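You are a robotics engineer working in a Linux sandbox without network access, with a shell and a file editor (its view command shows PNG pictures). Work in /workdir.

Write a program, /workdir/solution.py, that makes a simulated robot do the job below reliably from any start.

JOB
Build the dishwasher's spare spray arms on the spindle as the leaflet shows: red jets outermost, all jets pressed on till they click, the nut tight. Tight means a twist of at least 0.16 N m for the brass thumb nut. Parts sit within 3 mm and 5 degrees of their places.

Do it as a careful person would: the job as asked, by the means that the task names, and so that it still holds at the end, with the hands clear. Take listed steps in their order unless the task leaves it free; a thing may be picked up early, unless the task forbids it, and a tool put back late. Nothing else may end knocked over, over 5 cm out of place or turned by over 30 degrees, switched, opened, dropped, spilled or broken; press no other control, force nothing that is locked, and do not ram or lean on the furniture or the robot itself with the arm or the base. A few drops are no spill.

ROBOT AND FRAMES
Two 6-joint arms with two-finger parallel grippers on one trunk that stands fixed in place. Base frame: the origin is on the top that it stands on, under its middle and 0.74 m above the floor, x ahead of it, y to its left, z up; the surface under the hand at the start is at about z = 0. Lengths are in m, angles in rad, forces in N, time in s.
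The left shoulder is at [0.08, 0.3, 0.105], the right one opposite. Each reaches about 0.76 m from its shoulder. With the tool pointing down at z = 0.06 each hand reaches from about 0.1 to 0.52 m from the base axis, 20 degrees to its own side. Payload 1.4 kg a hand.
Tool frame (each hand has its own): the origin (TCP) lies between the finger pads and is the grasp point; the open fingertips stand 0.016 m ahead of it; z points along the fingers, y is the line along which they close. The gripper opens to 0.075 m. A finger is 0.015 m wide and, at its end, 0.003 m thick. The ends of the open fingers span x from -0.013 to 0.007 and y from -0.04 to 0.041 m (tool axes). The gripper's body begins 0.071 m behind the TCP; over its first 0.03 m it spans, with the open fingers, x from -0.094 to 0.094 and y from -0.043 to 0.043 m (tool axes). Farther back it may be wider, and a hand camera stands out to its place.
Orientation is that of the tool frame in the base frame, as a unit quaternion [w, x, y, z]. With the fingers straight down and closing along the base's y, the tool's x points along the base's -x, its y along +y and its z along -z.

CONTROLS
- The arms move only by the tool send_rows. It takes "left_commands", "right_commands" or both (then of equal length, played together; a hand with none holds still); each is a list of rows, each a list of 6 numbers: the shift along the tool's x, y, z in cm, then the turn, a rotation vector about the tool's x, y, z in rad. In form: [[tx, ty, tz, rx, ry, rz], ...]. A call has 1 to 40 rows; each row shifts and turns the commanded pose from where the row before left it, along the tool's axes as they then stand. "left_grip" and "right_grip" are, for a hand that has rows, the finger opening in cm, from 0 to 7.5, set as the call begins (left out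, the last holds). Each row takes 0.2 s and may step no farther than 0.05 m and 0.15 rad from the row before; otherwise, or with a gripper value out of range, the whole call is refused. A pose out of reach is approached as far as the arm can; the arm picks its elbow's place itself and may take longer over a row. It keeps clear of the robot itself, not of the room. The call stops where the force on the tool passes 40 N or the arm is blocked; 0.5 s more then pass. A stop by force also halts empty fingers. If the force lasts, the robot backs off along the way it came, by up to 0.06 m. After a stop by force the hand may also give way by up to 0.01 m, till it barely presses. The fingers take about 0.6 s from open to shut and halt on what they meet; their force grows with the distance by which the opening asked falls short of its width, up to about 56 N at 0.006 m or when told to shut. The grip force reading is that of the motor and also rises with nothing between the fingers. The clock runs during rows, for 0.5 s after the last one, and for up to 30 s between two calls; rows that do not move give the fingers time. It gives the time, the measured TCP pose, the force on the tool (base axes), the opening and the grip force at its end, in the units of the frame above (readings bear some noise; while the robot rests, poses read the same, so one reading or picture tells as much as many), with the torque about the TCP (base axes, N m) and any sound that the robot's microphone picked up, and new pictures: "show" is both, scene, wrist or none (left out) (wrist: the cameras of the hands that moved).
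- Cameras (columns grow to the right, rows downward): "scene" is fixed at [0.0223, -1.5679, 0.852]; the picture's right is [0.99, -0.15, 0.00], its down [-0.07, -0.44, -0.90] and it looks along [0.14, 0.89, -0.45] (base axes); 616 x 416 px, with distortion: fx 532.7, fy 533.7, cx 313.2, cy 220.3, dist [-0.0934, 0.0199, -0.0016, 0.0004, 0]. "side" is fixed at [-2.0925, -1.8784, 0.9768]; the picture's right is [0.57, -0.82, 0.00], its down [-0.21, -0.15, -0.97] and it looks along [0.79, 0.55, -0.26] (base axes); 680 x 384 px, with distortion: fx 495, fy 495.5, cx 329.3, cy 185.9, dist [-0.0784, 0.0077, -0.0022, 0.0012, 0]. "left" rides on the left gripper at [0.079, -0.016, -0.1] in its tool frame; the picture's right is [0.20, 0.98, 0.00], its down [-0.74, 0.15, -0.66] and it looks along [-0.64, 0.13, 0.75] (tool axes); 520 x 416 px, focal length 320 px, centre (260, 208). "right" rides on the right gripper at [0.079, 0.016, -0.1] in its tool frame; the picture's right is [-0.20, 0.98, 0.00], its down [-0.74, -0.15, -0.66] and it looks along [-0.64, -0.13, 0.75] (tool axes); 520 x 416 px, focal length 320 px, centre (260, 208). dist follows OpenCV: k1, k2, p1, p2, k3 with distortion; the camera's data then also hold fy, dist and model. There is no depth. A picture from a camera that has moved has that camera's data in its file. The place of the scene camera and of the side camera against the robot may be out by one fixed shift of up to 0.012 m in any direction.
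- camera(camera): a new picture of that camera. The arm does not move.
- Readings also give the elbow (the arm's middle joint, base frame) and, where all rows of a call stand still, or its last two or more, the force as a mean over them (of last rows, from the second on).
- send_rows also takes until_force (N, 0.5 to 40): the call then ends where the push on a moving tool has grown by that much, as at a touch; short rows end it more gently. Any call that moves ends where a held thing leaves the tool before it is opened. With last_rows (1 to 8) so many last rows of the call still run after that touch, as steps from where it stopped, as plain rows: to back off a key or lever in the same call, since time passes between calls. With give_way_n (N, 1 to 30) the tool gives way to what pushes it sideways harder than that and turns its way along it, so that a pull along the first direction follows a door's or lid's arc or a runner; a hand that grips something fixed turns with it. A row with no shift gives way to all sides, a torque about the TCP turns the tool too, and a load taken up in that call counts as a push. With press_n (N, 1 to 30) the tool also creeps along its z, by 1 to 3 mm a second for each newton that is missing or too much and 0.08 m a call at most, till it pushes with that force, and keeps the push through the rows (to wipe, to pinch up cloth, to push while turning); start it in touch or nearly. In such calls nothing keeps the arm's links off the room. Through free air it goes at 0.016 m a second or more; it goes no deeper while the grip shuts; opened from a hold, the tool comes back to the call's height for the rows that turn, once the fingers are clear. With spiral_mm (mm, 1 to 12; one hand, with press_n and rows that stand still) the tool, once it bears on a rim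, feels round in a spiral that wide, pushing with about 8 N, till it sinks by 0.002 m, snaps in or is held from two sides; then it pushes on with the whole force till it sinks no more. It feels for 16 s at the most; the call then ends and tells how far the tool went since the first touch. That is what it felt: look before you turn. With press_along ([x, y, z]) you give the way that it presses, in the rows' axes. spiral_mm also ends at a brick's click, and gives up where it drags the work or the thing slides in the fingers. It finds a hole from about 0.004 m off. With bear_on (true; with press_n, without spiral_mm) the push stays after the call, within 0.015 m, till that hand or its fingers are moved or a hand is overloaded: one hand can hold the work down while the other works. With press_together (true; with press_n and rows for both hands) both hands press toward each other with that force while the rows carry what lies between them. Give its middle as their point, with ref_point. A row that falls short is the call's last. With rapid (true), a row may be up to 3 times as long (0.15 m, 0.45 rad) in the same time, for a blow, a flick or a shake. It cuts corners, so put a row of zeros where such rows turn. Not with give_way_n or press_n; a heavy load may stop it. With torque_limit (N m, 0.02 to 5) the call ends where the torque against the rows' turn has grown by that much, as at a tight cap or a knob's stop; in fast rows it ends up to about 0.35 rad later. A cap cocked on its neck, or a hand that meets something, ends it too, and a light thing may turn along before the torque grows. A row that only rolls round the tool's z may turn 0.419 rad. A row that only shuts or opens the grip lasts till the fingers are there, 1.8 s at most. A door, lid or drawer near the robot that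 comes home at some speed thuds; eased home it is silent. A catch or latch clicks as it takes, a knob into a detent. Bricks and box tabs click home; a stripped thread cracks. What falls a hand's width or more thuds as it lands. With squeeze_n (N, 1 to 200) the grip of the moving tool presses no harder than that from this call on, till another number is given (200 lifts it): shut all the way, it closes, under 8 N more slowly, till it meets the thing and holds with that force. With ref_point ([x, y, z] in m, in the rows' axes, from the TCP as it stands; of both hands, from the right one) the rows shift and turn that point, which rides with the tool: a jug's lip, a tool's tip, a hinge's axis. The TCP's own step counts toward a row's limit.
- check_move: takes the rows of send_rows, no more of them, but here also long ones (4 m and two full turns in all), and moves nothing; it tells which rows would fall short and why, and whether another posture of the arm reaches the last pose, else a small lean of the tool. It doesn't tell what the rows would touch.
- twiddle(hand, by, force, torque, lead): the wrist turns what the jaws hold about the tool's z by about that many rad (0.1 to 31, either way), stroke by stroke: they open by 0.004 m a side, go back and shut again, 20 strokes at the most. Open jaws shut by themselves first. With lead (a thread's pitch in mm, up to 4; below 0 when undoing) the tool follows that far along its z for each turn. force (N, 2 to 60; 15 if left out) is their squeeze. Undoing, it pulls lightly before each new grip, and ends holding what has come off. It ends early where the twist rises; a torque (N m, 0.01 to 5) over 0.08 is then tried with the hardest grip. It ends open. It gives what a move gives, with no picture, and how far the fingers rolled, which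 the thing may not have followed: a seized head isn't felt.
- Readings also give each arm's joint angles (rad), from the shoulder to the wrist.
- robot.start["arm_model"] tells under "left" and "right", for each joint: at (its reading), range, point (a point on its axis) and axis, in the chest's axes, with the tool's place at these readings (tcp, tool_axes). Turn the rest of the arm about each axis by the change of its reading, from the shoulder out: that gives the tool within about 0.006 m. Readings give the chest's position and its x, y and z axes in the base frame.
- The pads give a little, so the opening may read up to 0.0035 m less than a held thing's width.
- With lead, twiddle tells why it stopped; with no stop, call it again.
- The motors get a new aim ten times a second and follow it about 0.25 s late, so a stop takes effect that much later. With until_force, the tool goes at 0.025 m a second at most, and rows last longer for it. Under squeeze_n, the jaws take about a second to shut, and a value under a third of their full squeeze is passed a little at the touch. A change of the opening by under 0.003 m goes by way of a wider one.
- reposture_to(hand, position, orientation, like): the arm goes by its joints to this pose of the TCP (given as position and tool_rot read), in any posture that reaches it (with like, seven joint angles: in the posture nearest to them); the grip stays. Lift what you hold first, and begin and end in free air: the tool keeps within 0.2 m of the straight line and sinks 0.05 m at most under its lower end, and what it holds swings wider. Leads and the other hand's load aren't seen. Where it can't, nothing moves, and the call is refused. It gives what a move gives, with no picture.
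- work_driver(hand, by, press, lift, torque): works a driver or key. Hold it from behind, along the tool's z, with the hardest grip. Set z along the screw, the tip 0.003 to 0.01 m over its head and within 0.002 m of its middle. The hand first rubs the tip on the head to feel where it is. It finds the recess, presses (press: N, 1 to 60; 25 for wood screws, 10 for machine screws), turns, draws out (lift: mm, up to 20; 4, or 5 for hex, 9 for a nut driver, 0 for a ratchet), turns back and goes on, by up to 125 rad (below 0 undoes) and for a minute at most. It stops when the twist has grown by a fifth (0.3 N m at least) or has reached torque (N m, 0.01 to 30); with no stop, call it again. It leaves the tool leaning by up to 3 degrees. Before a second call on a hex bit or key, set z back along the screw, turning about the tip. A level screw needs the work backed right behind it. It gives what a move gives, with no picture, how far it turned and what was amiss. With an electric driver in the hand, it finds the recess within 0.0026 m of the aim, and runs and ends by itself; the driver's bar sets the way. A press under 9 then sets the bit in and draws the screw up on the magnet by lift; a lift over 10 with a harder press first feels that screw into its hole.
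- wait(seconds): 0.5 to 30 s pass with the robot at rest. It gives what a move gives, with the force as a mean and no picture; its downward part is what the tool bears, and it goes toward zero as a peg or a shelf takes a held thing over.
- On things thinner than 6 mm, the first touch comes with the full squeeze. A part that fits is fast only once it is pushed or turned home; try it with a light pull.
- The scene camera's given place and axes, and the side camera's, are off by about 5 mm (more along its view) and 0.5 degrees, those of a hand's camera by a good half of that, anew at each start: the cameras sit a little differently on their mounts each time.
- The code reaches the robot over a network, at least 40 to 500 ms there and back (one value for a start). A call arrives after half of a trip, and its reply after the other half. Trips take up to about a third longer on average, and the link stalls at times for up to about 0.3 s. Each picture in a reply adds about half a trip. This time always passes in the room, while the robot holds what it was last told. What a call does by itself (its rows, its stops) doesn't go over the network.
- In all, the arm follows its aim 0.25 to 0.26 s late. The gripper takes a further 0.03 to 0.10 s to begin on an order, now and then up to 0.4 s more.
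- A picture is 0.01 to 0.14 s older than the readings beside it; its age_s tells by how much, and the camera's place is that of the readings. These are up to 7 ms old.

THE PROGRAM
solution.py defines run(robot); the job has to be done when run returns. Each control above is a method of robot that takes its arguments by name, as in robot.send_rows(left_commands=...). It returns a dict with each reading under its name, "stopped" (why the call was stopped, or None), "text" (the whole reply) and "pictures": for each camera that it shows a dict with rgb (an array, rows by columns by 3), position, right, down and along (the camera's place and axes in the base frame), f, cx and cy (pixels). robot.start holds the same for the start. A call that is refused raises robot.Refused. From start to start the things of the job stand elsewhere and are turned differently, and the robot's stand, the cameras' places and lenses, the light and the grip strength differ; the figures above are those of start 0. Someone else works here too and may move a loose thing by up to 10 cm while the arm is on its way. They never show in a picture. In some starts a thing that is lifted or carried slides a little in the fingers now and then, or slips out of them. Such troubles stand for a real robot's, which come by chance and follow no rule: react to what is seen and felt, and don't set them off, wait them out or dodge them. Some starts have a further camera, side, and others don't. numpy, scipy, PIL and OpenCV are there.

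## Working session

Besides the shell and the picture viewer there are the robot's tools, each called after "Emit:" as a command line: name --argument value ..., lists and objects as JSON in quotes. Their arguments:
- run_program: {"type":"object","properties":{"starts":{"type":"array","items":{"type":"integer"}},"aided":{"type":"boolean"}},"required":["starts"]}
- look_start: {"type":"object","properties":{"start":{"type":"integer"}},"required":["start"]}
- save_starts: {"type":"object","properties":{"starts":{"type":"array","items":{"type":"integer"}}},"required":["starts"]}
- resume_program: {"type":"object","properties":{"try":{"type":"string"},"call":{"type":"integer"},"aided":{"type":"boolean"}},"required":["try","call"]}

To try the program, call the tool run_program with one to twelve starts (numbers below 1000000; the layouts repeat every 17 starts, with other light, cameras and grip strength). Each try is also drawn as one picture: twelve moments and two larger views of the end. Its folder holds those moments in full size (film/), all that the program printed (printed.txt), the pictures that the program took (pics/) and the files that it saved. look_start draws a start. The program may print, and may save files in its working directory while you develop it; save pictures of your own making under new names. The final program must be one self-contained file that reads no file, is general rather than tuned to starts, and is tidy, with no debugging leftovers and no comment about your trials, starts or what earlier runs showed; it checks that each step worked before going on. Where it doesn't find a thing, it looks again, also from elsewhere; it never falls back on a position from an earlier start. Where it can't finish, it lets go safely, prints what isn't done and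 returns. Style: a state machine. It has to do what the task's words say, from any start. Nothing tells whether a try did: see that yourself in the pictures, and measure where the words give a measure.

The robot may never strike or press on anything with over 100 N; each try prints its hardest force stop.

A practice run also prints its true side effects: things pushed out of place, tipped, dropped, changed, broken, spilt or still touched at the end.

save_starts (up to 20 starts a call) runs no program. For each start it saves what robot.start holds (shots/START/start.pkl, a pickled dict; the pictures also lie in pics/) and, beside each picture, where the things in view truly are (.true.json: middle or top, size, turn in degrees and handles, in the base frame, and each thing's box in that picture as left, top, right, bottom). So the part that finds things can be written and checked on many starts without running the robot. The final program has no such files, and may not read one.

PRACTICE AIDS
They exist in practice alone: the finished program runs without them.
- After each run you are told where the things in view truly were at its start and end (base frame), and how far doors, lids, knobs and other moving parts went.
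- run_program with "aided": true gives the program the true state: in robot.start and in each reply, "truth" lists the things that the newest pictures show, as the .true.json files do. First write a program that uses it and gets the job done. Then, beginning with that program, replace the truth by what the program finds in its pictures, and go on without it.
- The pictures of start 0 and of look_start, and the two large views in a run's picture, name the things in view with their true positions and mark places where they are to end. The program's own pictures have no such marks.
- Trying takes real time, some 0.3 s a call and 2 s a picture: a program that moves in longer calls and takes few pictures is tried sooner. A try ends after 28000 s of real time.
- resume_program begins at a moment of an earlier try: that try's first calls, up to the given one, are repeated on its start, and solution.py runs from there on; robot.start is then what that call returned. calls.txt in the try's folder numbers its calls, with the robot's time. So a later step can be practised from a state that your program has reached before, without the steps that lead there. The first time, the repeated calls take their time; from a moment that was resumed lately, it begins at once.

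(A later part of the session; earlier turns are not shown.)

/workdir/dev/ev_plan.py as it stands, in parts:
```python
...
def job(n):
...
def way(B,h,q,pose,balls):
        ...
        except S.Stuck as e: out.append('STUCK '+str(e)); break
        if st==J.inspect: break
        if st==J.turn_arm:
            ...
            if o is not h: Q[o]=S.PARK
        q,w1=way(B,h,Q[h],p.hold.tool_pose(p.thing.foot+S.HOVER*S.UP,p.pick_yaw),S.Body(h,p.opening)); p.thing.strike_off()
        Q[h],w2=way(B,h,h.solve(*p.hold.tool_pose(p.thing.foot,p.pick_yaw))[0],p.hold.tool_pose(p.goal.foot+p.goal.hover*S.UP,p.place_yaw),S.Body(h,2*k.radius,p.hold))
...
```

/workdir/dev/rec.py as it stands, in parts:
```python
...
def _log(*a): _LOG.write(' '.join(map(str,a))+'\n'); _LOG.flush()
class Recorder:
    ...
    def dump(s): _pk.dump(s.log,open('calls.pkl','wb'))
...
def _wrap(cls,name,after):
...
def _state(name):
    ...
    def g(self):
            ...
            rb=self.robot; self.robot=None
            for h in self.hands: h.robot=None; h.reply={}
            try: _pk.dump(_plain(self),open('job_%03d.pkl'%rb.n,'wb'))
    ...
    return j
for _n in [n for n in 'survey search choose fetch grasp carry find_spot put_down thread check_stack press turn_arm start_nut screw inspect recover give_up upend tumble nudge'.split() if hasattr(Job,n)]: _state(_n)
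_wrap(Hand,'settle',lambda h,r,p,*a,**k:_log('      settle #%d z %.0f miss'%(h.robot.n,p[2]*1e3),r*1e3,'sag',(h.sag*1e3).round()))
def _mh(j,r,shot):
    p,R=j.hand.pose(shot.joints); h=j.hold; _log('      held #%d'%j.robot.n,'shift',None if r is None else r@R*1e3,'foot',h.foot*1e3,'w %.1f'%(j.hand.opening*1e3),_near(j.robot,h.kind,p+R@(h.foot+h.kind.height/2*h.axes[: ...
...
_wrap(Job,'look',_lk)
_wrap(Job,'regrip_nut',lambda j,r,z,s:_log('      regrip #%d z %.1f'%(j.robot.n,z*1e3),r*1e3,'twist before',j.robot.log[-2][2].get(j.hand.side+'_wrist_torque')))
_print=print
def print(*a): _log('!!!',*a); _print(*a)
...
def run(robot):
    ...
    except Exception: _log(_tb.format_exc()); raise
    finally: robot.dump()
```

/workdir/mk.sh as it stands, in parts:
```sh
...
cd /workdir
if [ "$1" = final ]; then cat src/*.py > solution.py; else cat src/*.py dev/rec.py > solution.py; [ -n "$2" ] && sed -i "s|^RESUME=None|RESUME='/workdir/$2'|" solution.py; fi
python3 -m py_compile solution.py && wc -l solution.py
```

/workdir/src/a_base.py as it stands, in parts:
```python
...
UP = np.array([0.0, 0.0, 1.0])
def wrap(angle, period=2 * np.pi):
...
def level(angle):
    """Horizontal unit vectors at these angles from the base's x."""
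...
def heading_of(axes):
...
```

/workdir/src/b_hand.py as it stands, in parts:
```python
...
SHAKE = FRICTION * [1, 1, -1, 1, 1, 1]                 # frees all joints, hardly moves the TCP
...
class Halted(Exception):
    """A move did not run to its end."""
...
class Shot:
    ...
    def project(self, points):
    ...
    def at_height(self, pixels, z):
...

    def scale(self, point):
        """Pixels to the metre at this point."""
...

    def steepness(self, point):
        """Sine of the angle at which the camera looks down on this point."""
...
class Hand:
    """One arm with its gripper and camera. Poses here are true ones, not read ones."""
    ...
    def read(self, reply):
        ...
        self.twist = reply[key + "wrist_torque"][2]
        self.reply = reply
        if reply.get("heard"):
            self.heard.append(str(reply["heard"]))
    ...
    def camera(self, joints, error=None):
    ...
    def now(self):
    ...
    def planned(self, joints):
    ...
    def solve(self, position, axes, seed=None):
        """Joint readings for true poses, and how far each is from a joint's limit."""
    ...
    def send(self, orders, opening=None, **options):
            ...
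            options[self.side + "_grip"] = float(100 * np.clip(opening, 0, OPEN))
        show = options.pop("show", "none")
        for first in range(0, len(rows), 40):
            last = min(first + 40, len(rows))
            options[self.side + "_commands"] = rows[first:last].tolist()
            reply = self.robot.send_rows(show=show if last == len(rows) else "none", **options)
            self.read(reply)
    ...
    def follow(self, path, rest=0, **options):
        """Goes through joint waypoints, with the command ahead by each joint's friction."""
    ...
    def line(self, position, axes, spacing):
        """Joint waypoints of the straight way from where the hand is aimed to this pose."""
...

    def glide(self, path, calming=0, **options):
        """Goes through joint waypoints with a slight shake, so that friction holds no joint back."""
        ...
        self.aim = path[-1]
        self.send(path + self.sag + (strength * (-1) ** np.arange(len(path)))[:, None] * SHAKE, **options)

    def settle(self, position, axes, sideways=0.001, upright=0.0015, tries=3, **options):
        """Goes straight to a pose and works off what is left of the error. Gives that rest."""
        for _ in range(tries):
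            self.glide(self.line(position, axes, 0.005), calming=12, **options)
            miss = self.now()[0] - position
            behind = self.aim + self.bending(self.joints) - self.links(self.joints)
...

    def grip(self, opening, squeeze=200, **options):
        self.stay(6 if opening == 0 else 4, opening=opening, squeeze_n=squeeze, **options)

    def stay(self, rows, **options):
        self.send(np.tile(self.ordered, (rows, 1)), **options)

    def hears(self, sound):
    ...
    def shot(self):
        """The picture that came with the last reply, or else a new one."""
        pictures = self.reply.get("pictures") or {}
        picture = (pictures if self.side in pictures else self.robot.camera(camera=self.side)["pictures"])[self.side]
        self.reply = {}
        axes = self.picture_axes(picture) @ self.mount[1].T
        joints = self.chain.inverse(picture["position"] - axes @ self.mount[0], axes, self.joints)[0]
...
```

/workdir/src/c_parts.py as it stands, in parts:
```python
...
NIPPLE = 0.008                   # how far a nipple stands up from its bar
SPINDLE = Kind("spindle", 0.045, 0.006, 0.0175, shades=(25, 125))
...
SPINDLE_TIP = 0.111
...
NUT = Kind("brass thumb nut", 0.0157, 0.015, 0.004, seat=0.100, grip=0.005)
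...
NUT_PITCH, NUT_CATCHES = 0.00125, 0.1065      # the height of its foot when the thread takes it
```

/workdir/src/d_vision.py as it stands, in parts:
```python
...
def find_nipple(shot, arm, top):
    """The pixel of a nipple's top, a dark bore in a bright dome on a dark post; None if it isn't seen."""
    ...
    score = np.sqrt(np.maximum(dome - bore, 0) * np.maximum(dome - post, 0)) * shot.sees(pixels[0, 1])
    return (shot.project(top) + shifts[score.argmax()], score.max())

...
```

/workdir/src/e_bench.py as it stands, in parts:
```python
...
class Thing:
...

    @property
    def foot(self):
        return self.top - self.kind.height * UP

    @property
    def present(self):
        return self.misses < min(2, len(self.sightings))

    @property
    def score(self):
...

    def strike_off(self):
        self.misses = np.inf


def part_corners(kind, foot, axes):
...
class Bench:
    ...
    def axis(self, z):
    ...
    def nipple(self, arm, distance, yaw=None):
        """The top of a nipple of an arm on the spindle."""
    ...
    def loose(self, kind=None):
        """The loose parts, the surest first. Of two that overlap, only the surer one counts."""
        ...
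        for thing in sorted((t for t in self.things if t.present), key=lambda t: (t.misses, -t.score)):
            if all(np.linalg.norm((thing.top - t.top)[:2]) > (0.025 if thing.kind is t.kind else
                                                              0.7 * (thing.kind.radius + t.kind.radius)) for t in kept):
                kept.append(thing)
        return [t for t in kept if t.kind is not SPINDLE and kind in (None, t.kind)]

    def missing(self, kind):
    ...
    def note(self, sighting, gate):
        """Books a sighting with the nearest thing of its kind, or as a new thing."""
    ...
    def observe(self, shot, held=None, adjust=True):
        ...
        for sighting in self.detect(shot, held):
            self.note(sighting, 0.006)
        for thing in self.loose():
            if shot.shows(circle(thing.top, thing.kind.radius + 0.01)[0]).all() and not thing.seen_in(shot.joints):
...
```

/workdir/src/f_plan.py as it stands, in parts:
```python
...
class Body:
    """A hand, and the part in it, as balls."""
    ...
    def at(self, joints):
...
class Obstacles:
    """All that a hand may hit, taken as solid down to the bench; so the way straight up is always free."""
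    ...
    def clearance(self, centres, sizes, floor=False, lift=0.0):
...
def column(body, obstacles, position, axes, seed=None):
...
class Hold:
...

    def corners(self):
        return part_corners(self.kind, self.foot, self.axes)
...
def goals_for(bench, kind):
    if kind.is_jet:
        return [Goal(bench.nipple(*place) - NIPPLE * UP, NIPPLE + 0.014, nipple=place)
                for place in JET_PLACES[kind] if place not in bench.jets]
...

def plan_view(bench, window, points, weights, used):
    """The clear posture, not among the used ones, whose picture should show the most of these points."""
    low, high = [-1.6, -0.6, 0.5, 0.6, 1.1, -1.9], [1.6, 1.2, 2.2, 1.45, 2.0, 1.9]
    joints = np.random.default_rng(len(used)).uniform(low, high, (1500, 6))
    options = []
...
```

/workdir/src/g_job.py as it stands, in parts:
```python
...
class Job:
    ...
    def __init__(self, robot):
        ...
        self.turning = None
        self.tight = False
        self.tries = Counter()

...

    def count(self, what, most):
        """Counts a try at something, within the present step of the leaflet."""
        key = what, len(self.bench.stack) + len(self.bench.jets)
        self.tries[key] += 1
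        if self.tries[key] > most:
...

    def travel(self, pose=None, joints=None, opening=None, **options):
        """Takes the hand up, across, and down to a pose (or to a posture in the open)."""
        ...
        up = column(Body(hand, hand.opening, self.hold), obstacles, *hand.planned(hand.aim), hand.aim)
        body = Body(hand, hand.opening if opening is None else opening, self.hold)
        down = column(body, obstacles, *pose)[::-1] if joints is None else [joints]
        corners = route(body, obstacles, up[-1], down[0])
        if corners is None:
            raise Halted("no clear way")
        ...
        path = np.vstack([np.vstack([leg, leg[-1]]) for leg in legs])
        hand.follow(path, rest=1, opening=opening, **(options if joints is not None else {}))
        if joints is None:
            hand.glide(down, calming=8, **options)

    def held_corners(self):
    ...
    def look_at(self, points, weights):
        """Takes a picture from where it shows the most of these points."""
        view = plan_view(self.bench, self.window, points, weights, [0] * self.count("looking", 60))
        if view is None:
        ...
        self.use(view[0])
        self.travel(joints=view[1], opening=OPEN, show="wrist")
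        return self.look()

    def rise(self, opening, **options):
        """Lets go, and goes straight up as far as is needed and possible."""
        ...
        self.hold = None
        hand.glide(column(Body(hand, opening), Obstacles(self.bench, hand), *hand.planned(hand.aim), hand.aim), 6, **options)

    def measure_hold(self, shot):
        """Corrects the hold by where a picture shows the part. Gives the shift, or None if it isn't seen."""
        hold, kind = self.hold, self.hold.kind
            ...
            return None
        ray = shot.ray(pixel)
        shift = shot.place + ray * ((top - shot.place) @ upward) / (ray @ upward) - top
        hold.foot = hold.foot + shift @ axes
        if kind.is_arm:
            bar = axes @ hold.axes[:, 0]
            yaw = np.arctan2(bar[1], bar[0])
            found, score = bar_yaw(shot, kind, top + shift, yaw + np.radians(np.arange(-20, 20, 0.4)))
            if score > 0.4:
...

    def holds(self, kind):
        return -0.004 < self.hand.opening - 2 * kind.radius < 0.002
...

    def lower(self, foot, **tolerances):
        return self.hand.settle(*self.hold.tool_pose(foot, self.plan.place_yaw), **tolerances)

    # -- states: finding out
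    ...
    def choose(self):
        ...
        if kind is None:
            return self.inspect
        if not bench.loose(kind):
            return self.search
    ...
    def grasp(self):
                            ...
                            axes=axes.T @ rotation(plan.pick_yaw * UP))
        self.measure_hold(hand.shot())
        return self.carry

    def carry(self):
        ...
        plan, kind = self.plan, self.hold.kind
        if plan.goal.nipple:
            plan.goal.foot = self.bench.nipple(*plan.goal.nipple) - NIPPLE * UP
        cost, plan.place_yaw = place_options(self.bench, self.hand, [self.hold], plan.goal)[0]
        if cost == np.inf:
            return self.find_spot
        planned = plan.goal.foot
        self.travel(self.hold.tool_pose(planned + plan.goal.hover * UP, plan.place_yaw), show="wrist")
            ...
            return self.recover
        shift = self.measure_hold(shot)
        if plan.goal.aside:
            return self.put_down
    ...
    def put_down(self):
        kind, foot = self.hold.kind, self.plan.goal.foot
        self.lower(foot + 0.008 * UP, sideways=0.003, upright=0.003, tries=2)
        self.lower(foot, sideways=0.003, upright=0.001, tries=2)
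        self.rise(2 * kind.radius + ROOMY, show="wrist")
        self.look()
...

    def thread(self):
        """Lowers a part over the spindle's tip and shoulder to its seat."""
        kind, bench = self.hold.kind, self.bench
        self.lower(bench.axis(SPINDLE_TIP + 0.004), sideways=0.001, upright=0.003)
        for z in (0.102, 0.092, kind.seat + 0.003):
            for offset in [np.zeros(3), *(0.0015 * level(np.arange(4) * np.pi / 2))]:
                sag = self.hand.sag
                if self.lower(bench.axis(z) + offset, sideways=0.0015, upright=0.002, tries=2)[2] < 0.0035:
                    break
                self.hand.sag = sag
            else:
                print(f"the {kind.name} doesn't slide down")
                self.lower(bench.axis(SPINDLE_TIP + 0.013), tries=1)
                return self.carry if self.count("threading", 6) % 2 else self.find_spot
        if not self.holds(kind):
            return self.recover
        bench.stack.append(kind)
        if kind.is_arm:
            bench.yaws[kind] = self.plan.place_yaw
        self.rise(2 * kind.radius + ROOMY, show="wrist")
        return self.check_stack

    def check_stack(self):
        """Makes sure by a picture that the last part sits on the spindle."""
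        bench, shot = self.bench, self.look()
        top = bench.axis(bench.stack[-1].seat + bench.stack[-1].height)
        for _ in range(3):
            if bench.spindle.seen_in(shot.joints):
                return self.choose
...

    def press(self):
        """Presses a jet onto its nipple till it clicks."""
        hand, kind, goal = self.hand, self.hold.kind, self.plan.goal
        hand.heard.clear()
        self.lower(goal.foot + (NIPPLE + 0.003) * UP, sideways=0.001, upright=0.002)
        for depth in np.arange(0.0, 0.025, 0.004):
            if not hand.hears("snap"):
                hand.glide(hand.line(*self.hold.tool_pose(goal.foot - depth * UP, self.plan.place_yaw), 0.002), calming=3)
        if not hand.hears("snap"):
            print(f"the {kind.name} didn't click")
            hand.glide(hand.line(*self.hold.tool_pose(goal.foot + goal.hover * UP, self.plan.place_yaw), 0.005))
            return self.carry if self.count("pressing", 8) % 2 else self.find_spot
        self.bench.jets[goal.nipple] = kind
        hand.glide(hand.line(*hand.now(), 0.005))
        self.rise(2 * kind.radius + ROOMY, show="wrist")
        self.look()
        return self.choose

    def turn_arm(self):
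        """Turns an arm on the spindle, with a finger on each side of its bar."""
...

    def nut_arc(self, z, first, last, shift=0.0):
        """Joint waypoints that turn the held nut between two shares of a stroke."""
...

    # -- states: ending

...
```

View /tmp/m.png

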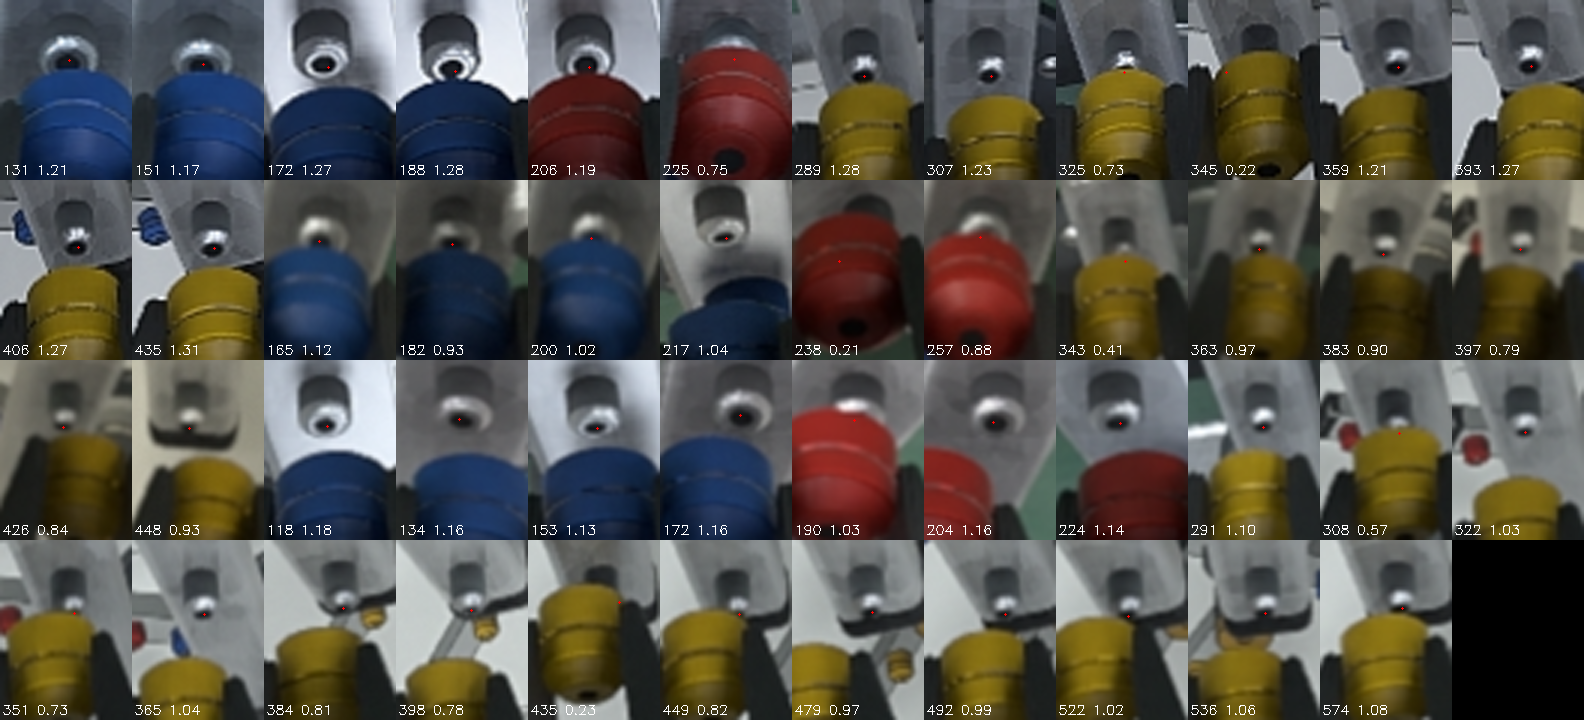

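```bash
cd /workdir && python3 - <<'E'
def sub(p,a,b,n=1):
    s=open(p).read(); assert s.count(a)>=1,(p,a); assert n==0 or s.count(a)==n,(p,a,s.count(a)); open(p,'w').write(s.replace(a,b))
V,H,B,P,G='src/d_vision.py','src/b_hand.py','src/e_bench.py','src/f_plan.py','src/g_job.py'
sub(V,"    return (shot.project(top) + shifts[score.argmax()], score.max())","    return shot.project(top) + shifts[score.argmax()] if score.max() > 0.55 else None")
sub(H,'''    def scale(self, point):''','''    def shift_onto(self, pixel, point, loose=(0.0, 0.0, 0.0)):
        """The least shift that brings a point onto a pixel's ray; `loose` is a way that it goes more easily."""
        ray, weights = self.ray(pixel), np.linalg.inv(np.eye(3) + np.outer(loose, loose))
        return self.place + ray * (ray @ weights @ (point - self.place)) / (ray @ weights @ ray) - point

    def scale(self, point):''')
sub(H,'''    def settle(self, position, axes, sideways=0.001, upright=0.0015, tries=3, **options):
        """Goes straight to a pose and works off what is left of the error. Gives that rest."""
        for _ in range(tries):
            self.glide(self.line(position, axes, 0.005), calming=12, **options)
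''','''    def settle(self, position, axes, sideways=0.001, upright=0.0015, tries=3, spacing=0.005):
        """Goes straight to a pose and works off what is left of the error. Gives that rest."""
        for _ in range(tries):
            self.glide(self.line(position, axes, spacing), calming=12)
''')
sub(H,'''        show = options.pop("show", "none")
''','')
sub(H,'''self.robot.send_rows(show=show if last == len(rows) else "none", **options)''','self.robot.send_rows(**options)')
sub(H,'''        self.reply = reply
''','')
sub(H,'''        """The picture that came with the last reply, or else a new one."""
        pictures = self.reply.get("pictures") or {}
        picture = (pictures if self.side in pictures else self.robot.camera(camera=self.side)["pictures"])[self.side]
        self.reply = {}
''','''        picture = self.robot.camera(camera=self.side)["pictures"][self.side]
''')
sub(H,'''    def grip(self, opening, squeeze=200, **options):
        self.stay(6 if opening == 0 else 4, opening=opening, squeeze_n=squeeze, **options)

    def stay(self, rows, **options):
        self.send(np.tile(self.ordered, (rows, 1)), **options)
''','''    def grip(self, opening):
        self.send(np.tile(self.ordered, (6 if opening == 0 else 4, 1)), opening=opening, squeeze_n=200)
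''')
sub(H,"    def glide(self, path, calming=0, **options):","    def glide(self, path, calming=0, opening=None):")
sub(H,"[:, None] * SHAKE, **options)","[:, None] * SHAKE, opening)")
sub(B,'''
    def strike_off(self):
        self.misses = np.inf
''','''
    def overlaps(self, other):
        least = 0.025 if self.kind is other.kind else 0.7 * (self.kind.radius + other.kind.radius)
        return np.linalg.norm((self.top - other.top)[:2]) < least
''')
sub(B,'''            if all(np.linalg.norm((thing.top - t.top)[:2]) > (0.025 if thing.kind is t.kind else
                                                              0.7 * (thing.kind.radius + t.kind.radius)) for t in kept):
                kept.append(thing)
        return [t for t in kept if t.kind is not SPINDLE and kind in (None, t.kind)]
''','''            if not any(thing.overlaps(other) for other in kept):
                kept.append(thing)
        return [t for t in kept if t.kind is not SPINDLE and kind in (None, t.kind)]

    def strike_off(self, thing):
        """A thing is gone from its place, and so are any doubles of it."""
        for other in self.things:
            if other.overlaps(thing) and other is not self.spindle:
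                other.misses = np.inf
''')
sub(B,'''            self.note(sighting, 0.006)
''','''            top = sighting.at_height(0.015)
            self.note(sighting, 0.003 + 0.009 * np.linalg.norm(top - shot.place) / max(shot.steepness(top), 0.3))
''')
sub(P,'''    def corners(self):''','''    def yaw(self, axes):
        """How the part is turned while the tool has these axes."""
        bar = axes @ self.axes[:, 0]
        return np.arctan2(bar[1], bar[0])

    def corners(self):''')
sub(P,"NIPPLE + 0.014, nipple","NIPPLE + 0.016, nipple")
sub(P,'''def plan_view(bench, window, points, weights, used):
    """The clear posture, not among the used ones, whose picture should show the most of these points."""''','''def plan_view(bench, window, points, weights, seed):
    """Of many random postures, the clear one whose picture should show the most of these points."""''')
sub(P,"default_rng(len(used))","default_rng(seed)")
s=open(G).read()
s=s.replace(', show="wrist"','').replace("thing.strike_off()","self.bench.strike_off(thing)").replace('[0] * self.count("looking", 60)','self.count("looking", 60)')
open(G,'w').write(s)
sub(G,"joints=None, opening=None, **options):","joints=None, opening=None):")
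sub(G,'''        body = Body(hand, hand.opening if opening is None else opening, self.hold)
        down = column(body, obstacles, *pose)[::-1] if joints is None else [joints]
        corners = route(body, obstacles, up[-1], down[0])
''','''        body = Body(hand, hand.opening if opening is None else opening, self.hold)
        corners = route(body, obstacles, up[-1], joints if pose is None else column(body, obstacles, *pose)[-1])
''')
sub(G,'''        hand.follow(path, rest=1, opening=opening, **(options if joints is not None else {}))
        if joints is None:
            hand.glide(down, calming=8, **options)
''','''        hand.follow(path, rest=1, opening=opening)
        if pose is not None:
            hand.settle(*pose, sideways=0.004, upright=0.003, tries=2, spacing=0.01)
''')
sub(G,"def rise(self, opening, **options):","def rise(self, opening):")
sub(G,"hand.aim), 6, **options)","hand.aim), 6)")
sub(G,'''    def measure_hold(self, shot):
        """Corrects the hold by where a picture shows the part. Gives the shift, or None if it isn't seen."""''','''    def measure_hold(self, shot, loose):
        """Corrects the hold by where a picture shows the part. Gives the shift, or None if it isn't seen."""''')
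sub(G,'''        ray = shot.ray(pixel)
        shift = shot.place + ray * ((top - shot.place) @ upward) / (ray @ upward) - top
''','''        shift = shot.shift_onto(pixel, top, loose)
''')
sub(G,'''            bar = axes @ hold.axes[:, 0]
            yaw = np.arctan2(bar[1], bar[0])
''','''            yaw = hold.yaw(axes)
''')
sub(G,'''    def holds(self, kind):''','''    def sight_goal(self, shot):
        """Where the held part's foot has to go, as this hand sees it from close by."""
        bench, goal = self.bench, self.plan.goal
        if goal.nipple:
            (arm, distance), top = goal.nipple, bench.nipple(*goal.nipple)
            pixel, swing = find_nipple(shot, arm, top), 15 * distance * level(bench.yaws[arm] + np.pi / 2)
            return top - NIPPLE * UP + (0 if pixel is None else shot.shift_onto(pixel, top, swing))
        foot, last = bench.axis(self.hold.kind.seat), bench.spindle.sightings[-1]
        if last.joints is not shot.joints:
            return foot
        return foot + shot.shift_onto(last.bearing * shot.focal + shot.centre, bench.spindle.top + last.lift * UP)

    def holds(self, kind):''')
sub(G,"        self.measure_hold(hand.shot())\n","        self.measure_hold(hand.shot(), 0.8 * UP)\n")
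sub(G,"        shift = self.measure_hold(shot)\n","        shift = self.measure_hold(shot, 2 * UP)\n")
sub(G,'''        if plan.goal.nipple:
            plan.goal.foot = self.bench.nipple(*plan.goal.nipple) - NIPPLE * UP
            return self.press if np.linalg.norm(plan.goal.foot - planned) < 0.01 else self.carry
        plan.goal.foot = self.bench.axis(kind.seat)
        return self.start_nut if kind is NUT else self.thread
''','''        plan.goal.foot = self.sight_goal(shot)
        if np.linalg.norm(plan.goal.foot - planned) > 0.01:
            return self.carry
        return self.press if kind.is_jet else self.start_nut if kind is NUT else self.thread
''')
sub(G,'''    def lower(self, foot, **tolerances):
        return self.hand.settle(*self.hold.tool_pose(foot, self.plan.place_yaw), **tolerances)
''','''    def over_goal(self, height, offset=0.0):
        """The tool's pose that has the held part's foot this far above its goal."""
        return self.hold.tool_pose(self.plan.goal.foot + height * UP + offset, self.plan.place_yaw)

    def feeler(self, what):
        """A small shift of the aim, another one each time that this has failed."""
        failures = self.tries[what, self.step]
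        return 0.002 * (0, 1, -1)[failures % 3] * level(heading_of(self.hand.now()[1]))
''')
sub(G,'''    def count(self, what, most):
        """Counts a try at something, within the present step of the leaflet."""
        key = what, len(self.bench.stack) + len(self.bench.jets)
''','''    @property
    def step(self):
        return len(self.bench.stack) + len(self.bench.jets)

    def count(self, what, most):
        """Counts a try at something, within the present step of the leaflet."""
        key = what, self.step
''')
sub(G,"self.travel(self.hold.tool_pose(planned + plan.goal.hover * UP, plan.place_yaw))","self.travel(self.over_goal(plan.goal.hover))")
sub(G,'''        self.lower(foot + 0.008 * UP, sideways=0.003, upright=0.003, tries=2)
        self.lower(foot, sideways=0.003, upright=0.001, tries=2)
''','''        self.hand.settle(*self.over_goal(0.0), 0.003, 0.0012, tries=2, spacing=0.004)
''')
s=open(G).read()
a=s.index("    def thread(self):"); b=s.index("    def check_stack(self):")
s=s[:a]+'''    def thread(self):
        """Lowers a part over the spindle's tip and shoulder to its seat."""
        hand, kind, bench = self.hand, self.hold.kind, self.bench
        feeler = self.feeler("threading")
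        hand.settle(*self.over_goal(SPINDLE_TIP + 0.004 - kind.seat, feeler), 0.001, 0.003)
        for z in (0.102, 0.092, kind.seat + 0.003):
            for offset in [feeler, *(0.0015 * level(np.arange(4) * np.pi / 2))]:
                sag = hand.sag
                if hand.settle(*self.over_goal(z - kind.seat, offset), 0.002, 0.003, tries=2)[2] < 0.004:
                    break
                hand.sag = sag
            else:
                print(f"the {kind.name} doesn't slide down")
                return self.back_off("threading")
        if not self.holds(kind):
            return self.recover
        bench.stack.append(kind)
        if kind.is_arm:
            bench.yaws[kind] = self.plan.place_yaw
        self.rise(2 * kind.radius + ROOMY)
        return self.check_stack

    def back_off(self, what):
        """Lifts a part that didn't go on, for another try; each third time, it is put down and gripped anew."""
        self.hand.glide(self.hand.line(*self.over_goal(self.plan.goal.hover), 0.005))
        return self.carry if self.count(what, 11) % 3 else self.find_spot

'''+s[b:]
a=s.index("    def press(self):"); b=s.index("    def turn_arm(self):")
s=s[:a]+'''    def press(self):
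        """Presses a jet onto its nipple till it clicks."""
        hand, kind, feeler = self.hand, self.hold.kind, self.feeler("pressing")
        hand.heard.clear()
        hand.settle(*self.over_goal(NIPPLE + 0.003, feeler), 0.001, 0.002)
        for depth in np.arange(0.002, 0.025, 0.004):
            if not hand.hears("snap"):
                hand.glide(hand.line(*self.over_goal(-depth, feeler), 0.002), calming=3)
        if not hand.hears("snap"):
            print(f"the {kind.name} didn't click")
            return self.back_off("pressing")
        self.bench.jets[self.plan.goal.nipple] = kind
        hand.glide(hand.line(*hand.now(), 0.005))
        self.rise(2 * kind.radius + ROOMY)
        self.look()
        return self.choose

'''+s[b:]
a=s.index("    def nut_arc(self"); b=s.index("    # -- states: ending")
s=s[:a]+'''    def nut_arc(self, hold, foot, turn):
        """Joint waypoints that take the hand round the nut, to this far clockwise from a stroke's beginning."""
        done = wrap(self.plan.place_yaw - hold.yaw(self.hand.planned(self.hand.aim)[1]))
        turns = np.linspace(done, turn, int(abs(turn - done) / 0.12) + 2)[1:]
        return self.hand.solve(*hold.tool_pose(foot, self.plan.place_yaw - turns))[0]

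    def start_nut(self):
        """Presses the nut lightly on the spindle's tip, and turns it till the thread takes it."""
        hand, feeler, on_tip = self.hand, self.feeler("starting the nut"), SPINDLE_TIP - NUT.seat
        hand.settle(*self.over_goal(on_tip + 0.004, feeler), 0.0008, 0.002)
        hand.glide(hand.line(*self.over_goal(on_tip - 0.008, feeler), 0.002), calming=3)
        foot = self.plan.goal.foot + feeler
        hand.follow(self.nut_arc(self.hold, foot + (on_tip - 0.013) * UP, YAWS[STROKE]), rest=1)
        if (self.held_foot() - foot)[2] > NUT_CATCHES + 0.003 - NUT.seat:
            print("the thread didn't take the nut")
            hand.follow(self.nut_arc(self.hold, foot + (on_tip - 0.004) * UP, -0.1))
            return self.back_off("starting the nut")
        self.nut = (self.held_foot() + self.plan.goal.foot) / 2
        self.nut[2] = foot[2] + NUT_CATCHES - NUT.seat
        self.bench.stack.append(NUT)
        self.hold = None
        hand.glide(hand.line(*hand.now(), 0.005))
        return self.screw

    def reach_nut(self):
        """Brings the open fingers round the nut on its thread again."""
        plan = self.plan
        self.use(plan.hand)
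        self.travel(plan.hold.tool_pose(self.nut + 0.02 * UP, plan.place_yaw), opening=2 * NUT.radius + ROOMY)
        self.hand.settle(*plan.hold.tool_pose(self.nut, plan.place_yaw))
        return self.screw

    def regrip_nut(self):
        """Opens, goes back to a stroke's beginning, and learns how far the hand trails on that way."""
        hand, hold = self.hand, self.plan.hold
        hand.follow(np.vstack([[hand.aim] * 3, self.nut_arc(hold, self.nut + self.lead, 0.0)]), rest=1,
                    opening=2 * NUT.radius + ROOMY)
        position, axes = hand.now()
        miss = position + axes @ hold.foot - self.nut
        self.lead = np.clip(self.lead - 0.4 * miss, -0.005, 0.005)
        return miss

    def screw(self):
        """Runs the nut down by one stroke, with a grip that slips when it bears."""
        hand = self.hand
        self.count("screwing the nut down", 45)
        self.nut[2] = max(self.plan.goal.foot[2], self.nut[2] - NUT_PITCH * YAWS[STROKE] / (2 * np.pi))
        self.regrip_nut()
        stroke = self.nut_arc(self.plan.hold, self.nut, YAWS[STROKE])
        hand.follow(np.vstack([[hand.aim] * 5, stroke]), rest=1, opening=0, squeeze_n=35)
        if not self.holds(NUT):
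            raise Halted("the fingers lost the nut")
        return self.tighten if hand.twist > 0.24 else self.screw

    def tighten(self):
        """Turns the nut on with the full grip, a little at a time, till the twist is well over what is asked."""
        self.regrip_nut()
        self.hand.grip(0)
        for turn in np.arange(0.055, 1.1, 0.055):
            self.hand.follow(self.nut_arc(self.plan.hold, self.nut, turn), rest=2)
            if self.hand.twist > 0.45:
                self.tight = True
                self.rise(2 * NUT.radius + ROOMY)
                return self.check_stack
        return self.screw

'''+s[b:]
open(G,'w').write(s)
sub(G,"        self.tight = False\n","        self.nut = None                  # where its foot is, on the thread\n        self.lead = np.zeros(3)          # how far the hand is sent beyond it\n        self.tight = False\n")
sub(G,"            return self.inspect\n","            return self.inspect if self.tight else self.reach_nut\n")
R='dev/rec.py'
sub(R,"def _mh(j,r,shot):","def _mh(j,r,shot,loose):")
sub(R,"_wrap(Job,'regrip_nut',lambda j,r,z,s:_log('      regrip #%d z %.1f'%(j.robot.n,z*1e3),r*1e3,'twist before',j.robot.log[-2][2].get(j.hand.side+'_wrist_torque')))",
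"""_wrap(Job,'regrip_nut',lambda j,r:_log('      regrip #%d z %.1f'%(j.robot.n,j.nut[2]*1e3),r*1e3,'twist before',j.robot.log[-2][2].get(j.hand.side+'_wrist_torque'),'w',j.robot.log[-2][2].get(j.hand.side+'_width')))
_LINKS={}; _GL=[]
_wrap(Hand,'shot',lambda h,r:_LINKS.__setitem__(h.robot.n,r.joints))
_g=Hand.glide
def _glide(h,path,calming=0,opening=None):
    before=h.joints; _g(h,path,calming,opening); _GL.append((h.robot.n,h.side,len(path),calming,before,h.aim,h.sag,h.joints,h.opening))
Hand.glide=_glide
def _sg(j,r,shot):
    g=j.plan.goal; o=''
    if g.nipple:
        a,d=g.nipple; T=[t for t in j.robot.truth if t['name']==a.name]; m=j.bench.nipple(a,d)-NIPPLE*UP
        if T: o='true-goal %s'%(1e3*(min((np.array(T[0]['centre'][:2]+[r[2]*0+a.seat+a.height-NIPPLE])+s*d*level(np.radians(T[0]['yaw'])) for s in(1,-1)),key=lambda p:np.linalg.norm(p-r))-r))
    else: m=j.bench.axis(j.hold.kind.seat)
    _log('      goal shift',(r-m)*1e3,o)
_wrap(Job,'sight_goal',_sg)""")
sub(R,"    finally: robot.dump()","    finally: robot.dump(); _pk.dump(_LINKS,open('links.pkl','wb')); _pk.dump(_GL,open('glides.pkl','wb'))")
sub(R,"start_nut screw inspect","start_nut reach_nut tighten inspect")
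sub(R,"h.robot=None; h.reply={}","h.robot=None")
sub('dev/ev_plan.py',"p.thing.strike_off()","B.strike_off(p.thing)")
sub('dev/ev_plan.py',"if st==J.inspect: break","if st in(J.inspect,J.reach_nut): break")
E
./mk.sh dev; (python3 dev/ev_plan.py 0 1 2 3 4 5 6 7 8 > /tmp/p1.txt 2>&1 & python3 dev/ev_plan.py 9 10 11 12 13 14 15 16 > /tmp/p2.txt 2>&1; wait); cat /tmp/p1.txt /tmp/p2.txt
```

```text
2078 solution.py
0 30s riL45:0.9 ASIDE-yeR30:1.0 ASIDE-nuR30:0.8 wiR15:0.5 blL15:0.6 blL30:0.6 blR15:0.7 blR30:0.8 reR15:0.7 reL15:0.8 buR30:0.7 thR15:1.3 yeR30:0.7 yeR30:0.8 yeR15:0.8 yeR30:0.7 nuR30:0.6 | fix [True, True]
1 28s riR15:0.9 ASIDE-blR15:0.8 ASIDE-yeR15:0.8 ASIDE-yeR15:1.0 wiR15:0.4 blR0:0.7 blR15:0.7 blR60:1.1 blR45:1.2 reR15:0.6 reR45:0.9 buR45:0.9 thR15:0.6 yeR30:0.7 yeR30:0.7 yeR15:0.7 yeR30:0.7 nuR15:0.5 | fix [True, True]
2 34s riL30:0.8 ASIDE-blL15:0.8 ASIDE-blL60:1.7 ASIDE-yeL45:1.4 ASIDE-yeR15:0.9 wiL45:0.9 blL15:0.6 blL30:0.7 blR30:0.7 blL15:1.3 reL15:0.8 reL60:1.2 buR45:0.9 thL30:0.5 yeR45:0.8 yeL30:0.8 yeL45:0.8 yeR72:2.1 nuR60:1.0 | fix [True, True]
3 26s riL45:1.0 ASIDE-blR15:0.8 ASIDE-yeR45:1.3 wiR30:0.4 blR15:0.6 blR15:0.6 blL15:0.6 blR0:0.9(20,6) reL30:0.6 reR45:0.8 buR15:0.8 thR15:0.5 yeR15:0.7 yeR30:0.8 yeR30:0.8 yeR0:2.4 nuR60:1.2 | fix [True, True]
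4 35s riL45:0.9 ASIDE-blL60:1.7 ASIDE-yeL30:1.1 ASIDE-yeL15:1.0 ASIDE-yeR15:1.0 wiL30:0.4 blR15:0.6 blL15:0.6 blR30:0.7 blL0:1.4 reR15:0.6 reL0:0.6 buL30:0.7 thR45:0.7 yeR30:0.7 yeL15:0.8 yeL45:0.9 yeL45:0.9 nuR45:1.1 | fix [True, True]
5 27s riR30:0.8 ASIDE-blL60:2.1 ASIDE-yeL60:2.2 ASIDE-yeR60:1.8 wiL60:1.5 blR30:0.6 blR15:0.7 blL30:0.7 blL45:0.9 reR30:0.7 reL0:0.9 buR30:0.9 thR30:0.5 yeR30:0.7 yeL30:0.7 yeR45:0.8 yeR45:0.9 nuR30:0.6 | fix [True, True]
6 19s riR45:0.9 wiR30:0.4 blR0:0.6 blR30:0.7 blR0:1.2 blR60:1.3 reR30:0.7 reR15:0.7 buR45:1.1 thR15:0.4 yeR30:0.7 yeR30:0.7 yeR30:0.7 yeR15:1.2 nuR45:0.8 | fix [True, True]
7 38s riR45:1.2(13,17) ASIDE-reL15:0.7 ASIDE-yeR15:0.9 ASIDE-yeR60:2.0 ASIDE-yeR30:1.6 wiL30:0.4 blL15:0.6 blL30:0.6 blL0:0.8 blL45:0.9 reR30:0.6 reL0:1.3 buL30:1.3 thL30:0.7(19,13) yeL30:0.7 yeR45:0.9 yeL30:0.9 yeL45:0.9 nuR45:0.7 | fix [True, True]
8 35s riR45:1.0 ASIDE-reR15:0.8 ASIDE-buR15:0.9 wiR30:0.4 blR15:0.7 blR15:0.7 blR0:0.7 blR30:0.8 reR15:0.6 reL45:0.7 buR30:0.7 thR30:0.5 yeR15:0.7 yeR30:0.7 yeR30:0.8 yeR45:0.8 nuR60:1.6 | fix [True, True]
9 30s riL45:0.9 ASIDE-reR30:1.0 ASIDE-nuL15:0.9 wiR45:0.5 blR30:0.7 blL45:0.9 blR45:1.0 blL30:1.2 reL30:0.6 reR30:0.8 buR30:0.9 thR45:0.5 yeR15:0.7 yeR45:1.2 yeR45:1.2 yeR15:2.0 nuR30:0.6 | fix [True, True]
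10 29s riR30:0.9 ASIDE-blR15:0.8 ASIDE-reR15:1.0 ASIDE-thR15:0.8 ASIDE-yeR60:1.8 wiR30:0.4 blR15:0.6 blR30:0.7 blR15:0.9 blL60:1.5 reL30:0.6 reR30:0.7 buR15:1.1 thR30:0.5 yeR15:0.7 yeR30:0.7 yeR15:0.8 yeR45:0.8 nuR30:0.5 | fix [True, True]
11 21s riR30:0.8 ASIDE-blR15:0.9 ASIDE-yeR15:0.9 wiR30:0.5 blR15:0.7 blR15:0.9 blR45:1.0 blR45:1.2 reR30:0.7 reR30:0.8 buR60:1.7 thR30:0.5 yeR30:0.7 yeR30:0.7 yeR0:1.0 yeR45:1.1 nuR30:0.7 | fix [True, True]
12 27s riL45:0.9 ASIDE-blL15:0.8 ASIDE-blL15:0.8 wiL15:0.6 blL0:0.6 blL15:0.6 blL15:0.6 blL60:1.1 reL15:0.6 reL30:0.7 buL45:1.0 thL30:0.9 yeL30:0.7 yeL15:0.9 yeL45:1.4 yeL72:3.4 nuL45:0.8 | fix [True, True]
13 29s riL60:1.6 ASIDE-reR0:1.0 ASIDE-yeR0:1.1 ASIDE-nuR0:1.0 wiL30:0.5 blL30:0.6 blL30:0.7 blL15:0.7 blL0:0.9 reR15:0.5 reL15:0.6 buL45:1.1 thR15:0.5 yeR15:0.7 yeR30:0.8 yeR15:0.8 yeL45:1.0 nuR30:0.6 | fix [True, True]
14 22s riR30:1.3 ASIDE-thR30:3.0 wiR30:0.6 blL30:0.6 blR30:0.8 blR30:0.8 blL60:1.6 reL30:0.6 reR15:0.7 buR30:0.7 thR30:0.5 yeR30:0.7 yeR15:0.7 yeR45:0.9 yeR60:2.1 nuR45:0.7 | fix [True, True]
15 28s riL30:0.8 ASIDE-yeR15:0.8 ASIDE-yeL15:1.1 wiL30:1.0 blL15:0.7 blL15:0.7 blL0:0.8 blL45:0.8 reL0:0.7 reL45:0.8 buL30:0.7 thR45:0.7 yeL30:0.7 yeL30:0.7 yeL15:0.7 STUCK no hand can get at the yellow rinse jet | fix [True, True]
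16 27s riL30:1.1 ASIDE-yeR15:1.0 wiL15:1.8 blL15:0.6 blR30:0.6 blL15:0.7 blL0:1.0 reL15:0.6 reR0:1.4 buR45:0.8 thL30:0.5 yeL15:0.7 yeR45:0.8 yeL30:0.8 yeL45:1.1 nuL30:0.6 | fix [True, True]
```

```bash
cd /workdir && cat > /tmp/t.py <<'E'
import sys; sys.path.insert(0,'dev')
from ev_plan import *
J=job(15); B=J.bench; t=max(B.loose(S.YELLOW),key=lambda t:t.top[0]); print(t.top,B.spindle.top); h=J.hands[0]
az=np.arctan2(*(t.top-h.chain.shoulder)[1::-1]); print(np.degrees(az),h.chain.shoulder,h.chain.low,h.chain.high)
O=S.Obstacles(B,h,t); O0=S.Obstacles(B,h,t); O0.blocks=O0.blocks[:1]; O1=S.Obstacles(B,h,t); O1.blocks=O1.blocks[1:]
for tilt in (.6,.72,.8):
  for yaw in np.radians([-30,-15,0,15]):
    hold=S.Hold.planned(S.YELLOW,tilt); o=[]
    for hv in (0,.02,.04):
        q,room=h.solve(*hold.tool_pose(t.foot+hv*S.UP,yaw)); o.append(round(float(room),2))
        if hv==0: b=S.Body(h,.022).at(q); c=[round(1e3*float(x.clearance(*b))) for x in(O0,O1)]; q0=q
    print(tilt,round(np.degrees(yaw)),o,c,q0)
E
python3 /tmp/t.py; ls shots | head -30; ls runs/024_start15/film | head -3
```

```text
[ 0.63 -0.17  0.01] [0.34 0.09 0.01]
13.292308116473215 [ 0.06 -0.3   0.06] [-2.58 -1.54  0.03 -1.54  0.03 -2.06] [3.02 2.06 3.05 1.54 3.11 2.06]
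0.6 -30 [0.58, 0.48, -1.0] [-47, 10] [0.32 1.06 0.68 0.96 2.02 0.7 ]
0.6 -15 [0.8, 0.73, 0.64] [-30, 13] [0.3  0.93 0.93 0.73 1.88 0.43]
0.6 0 [0.92, 0.85, 0.77] [-11, 20] [0.27 0.88 1.04 0.62 1.73 0.17]
0.6 15 [0.95, 0.88, 0.8] [-3, 13] [ 0.23  0.86  1.07  0.58  1.56 -0.07]
0.72 -30 [0.83, 0.75, 0.67] [-45, 22] [0.35 0.93 0.97 0.71 2.11 0.69]
0.72 -15 [1.06, 0.99, 0.92] [-29, 26] [0.32 0.82 1.18 0.48 1.95 0.41]
0.72 0 [1.18, 1.11, 1.04] [-6, 34] [0.28 0.77 1.29 0.36 1.76 0.16]
0.72 15 [1.22, 1.15, 1.08] [1, 26] [ 0.23  0.75  1.32  0.32  1.56 -0.07]
0.8 -30 [0.93, 0.9, 0.83] [-35, 30] [0.37 0.87 1.11 0.57 2.17 0.67]
0.8 -15 [1.11, 1.11, 1.08] [-20, 35] [0.33 0.77 1.32 0.32 1.99 0.39]
0.8 0 [1.32, 1.28, 1.21] [-1, 43] [0.29 0.71 1.43 0.19 1.78 0.15]
0.8 15 [1.36, 1.32, 1.25] [3, 35] [ 0.23  0.7   1.46  0.15  1.56 -0.07]
0
1
10
11
12
13
14
15
16
2
3
4
5
6
7
8
9
00_0s.png
01_12s.png
02_23s.png
```

Emit:
look_start --start 15

```text
clock: 0.0
left_position: [0.3973, 0.294, 0.1147]
left_tool_rot: [-0.005, -0.003, 1.0, -0.006]
left_contact_force: [-0.5, -0.3, -0.3]
left_wrist_torque: [0.0, 0.01, 0.0]
left_width: 0.075
left_gripper_force: 0.0
left_joint angles: [0.01, 0.438, 0.0, 1.332, 1.382, 1.559, 0.016]
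left_elbow: [0.1931, 0.2987, 0.3433]
right_position: [0.3978, -0.2945, 0.1221]
right_tool_rot: [-0.011, 0.003, 1.0, 0.005]
right_contact_force: [-0.4, 1.3, -0.4]
right_wrist_torque: [0.05, 0.0, -0.01]
right_width: 0.0752
right_gripper_force: 0.0
right_joint angles: [0.009, 0.452, 0.0, 1.285, 1.426, 1.56, 0.014]
right_elbow: [0.1948, -0.2976, 0.3424]
chest position: [-0.0002, 0.0, 0.105]
chest axes: [[1.0, 0.0, 0.0], [0.0, 1.0, 0.0], [0.0, 0.0, 1.0]]
pictures: runs/026_start15/pics/000_scene.png, runs/026_start15/pics/000_right.png, runs/026_start15/pics/000_left.png, runs/026_start15/pics/000_side.png
```

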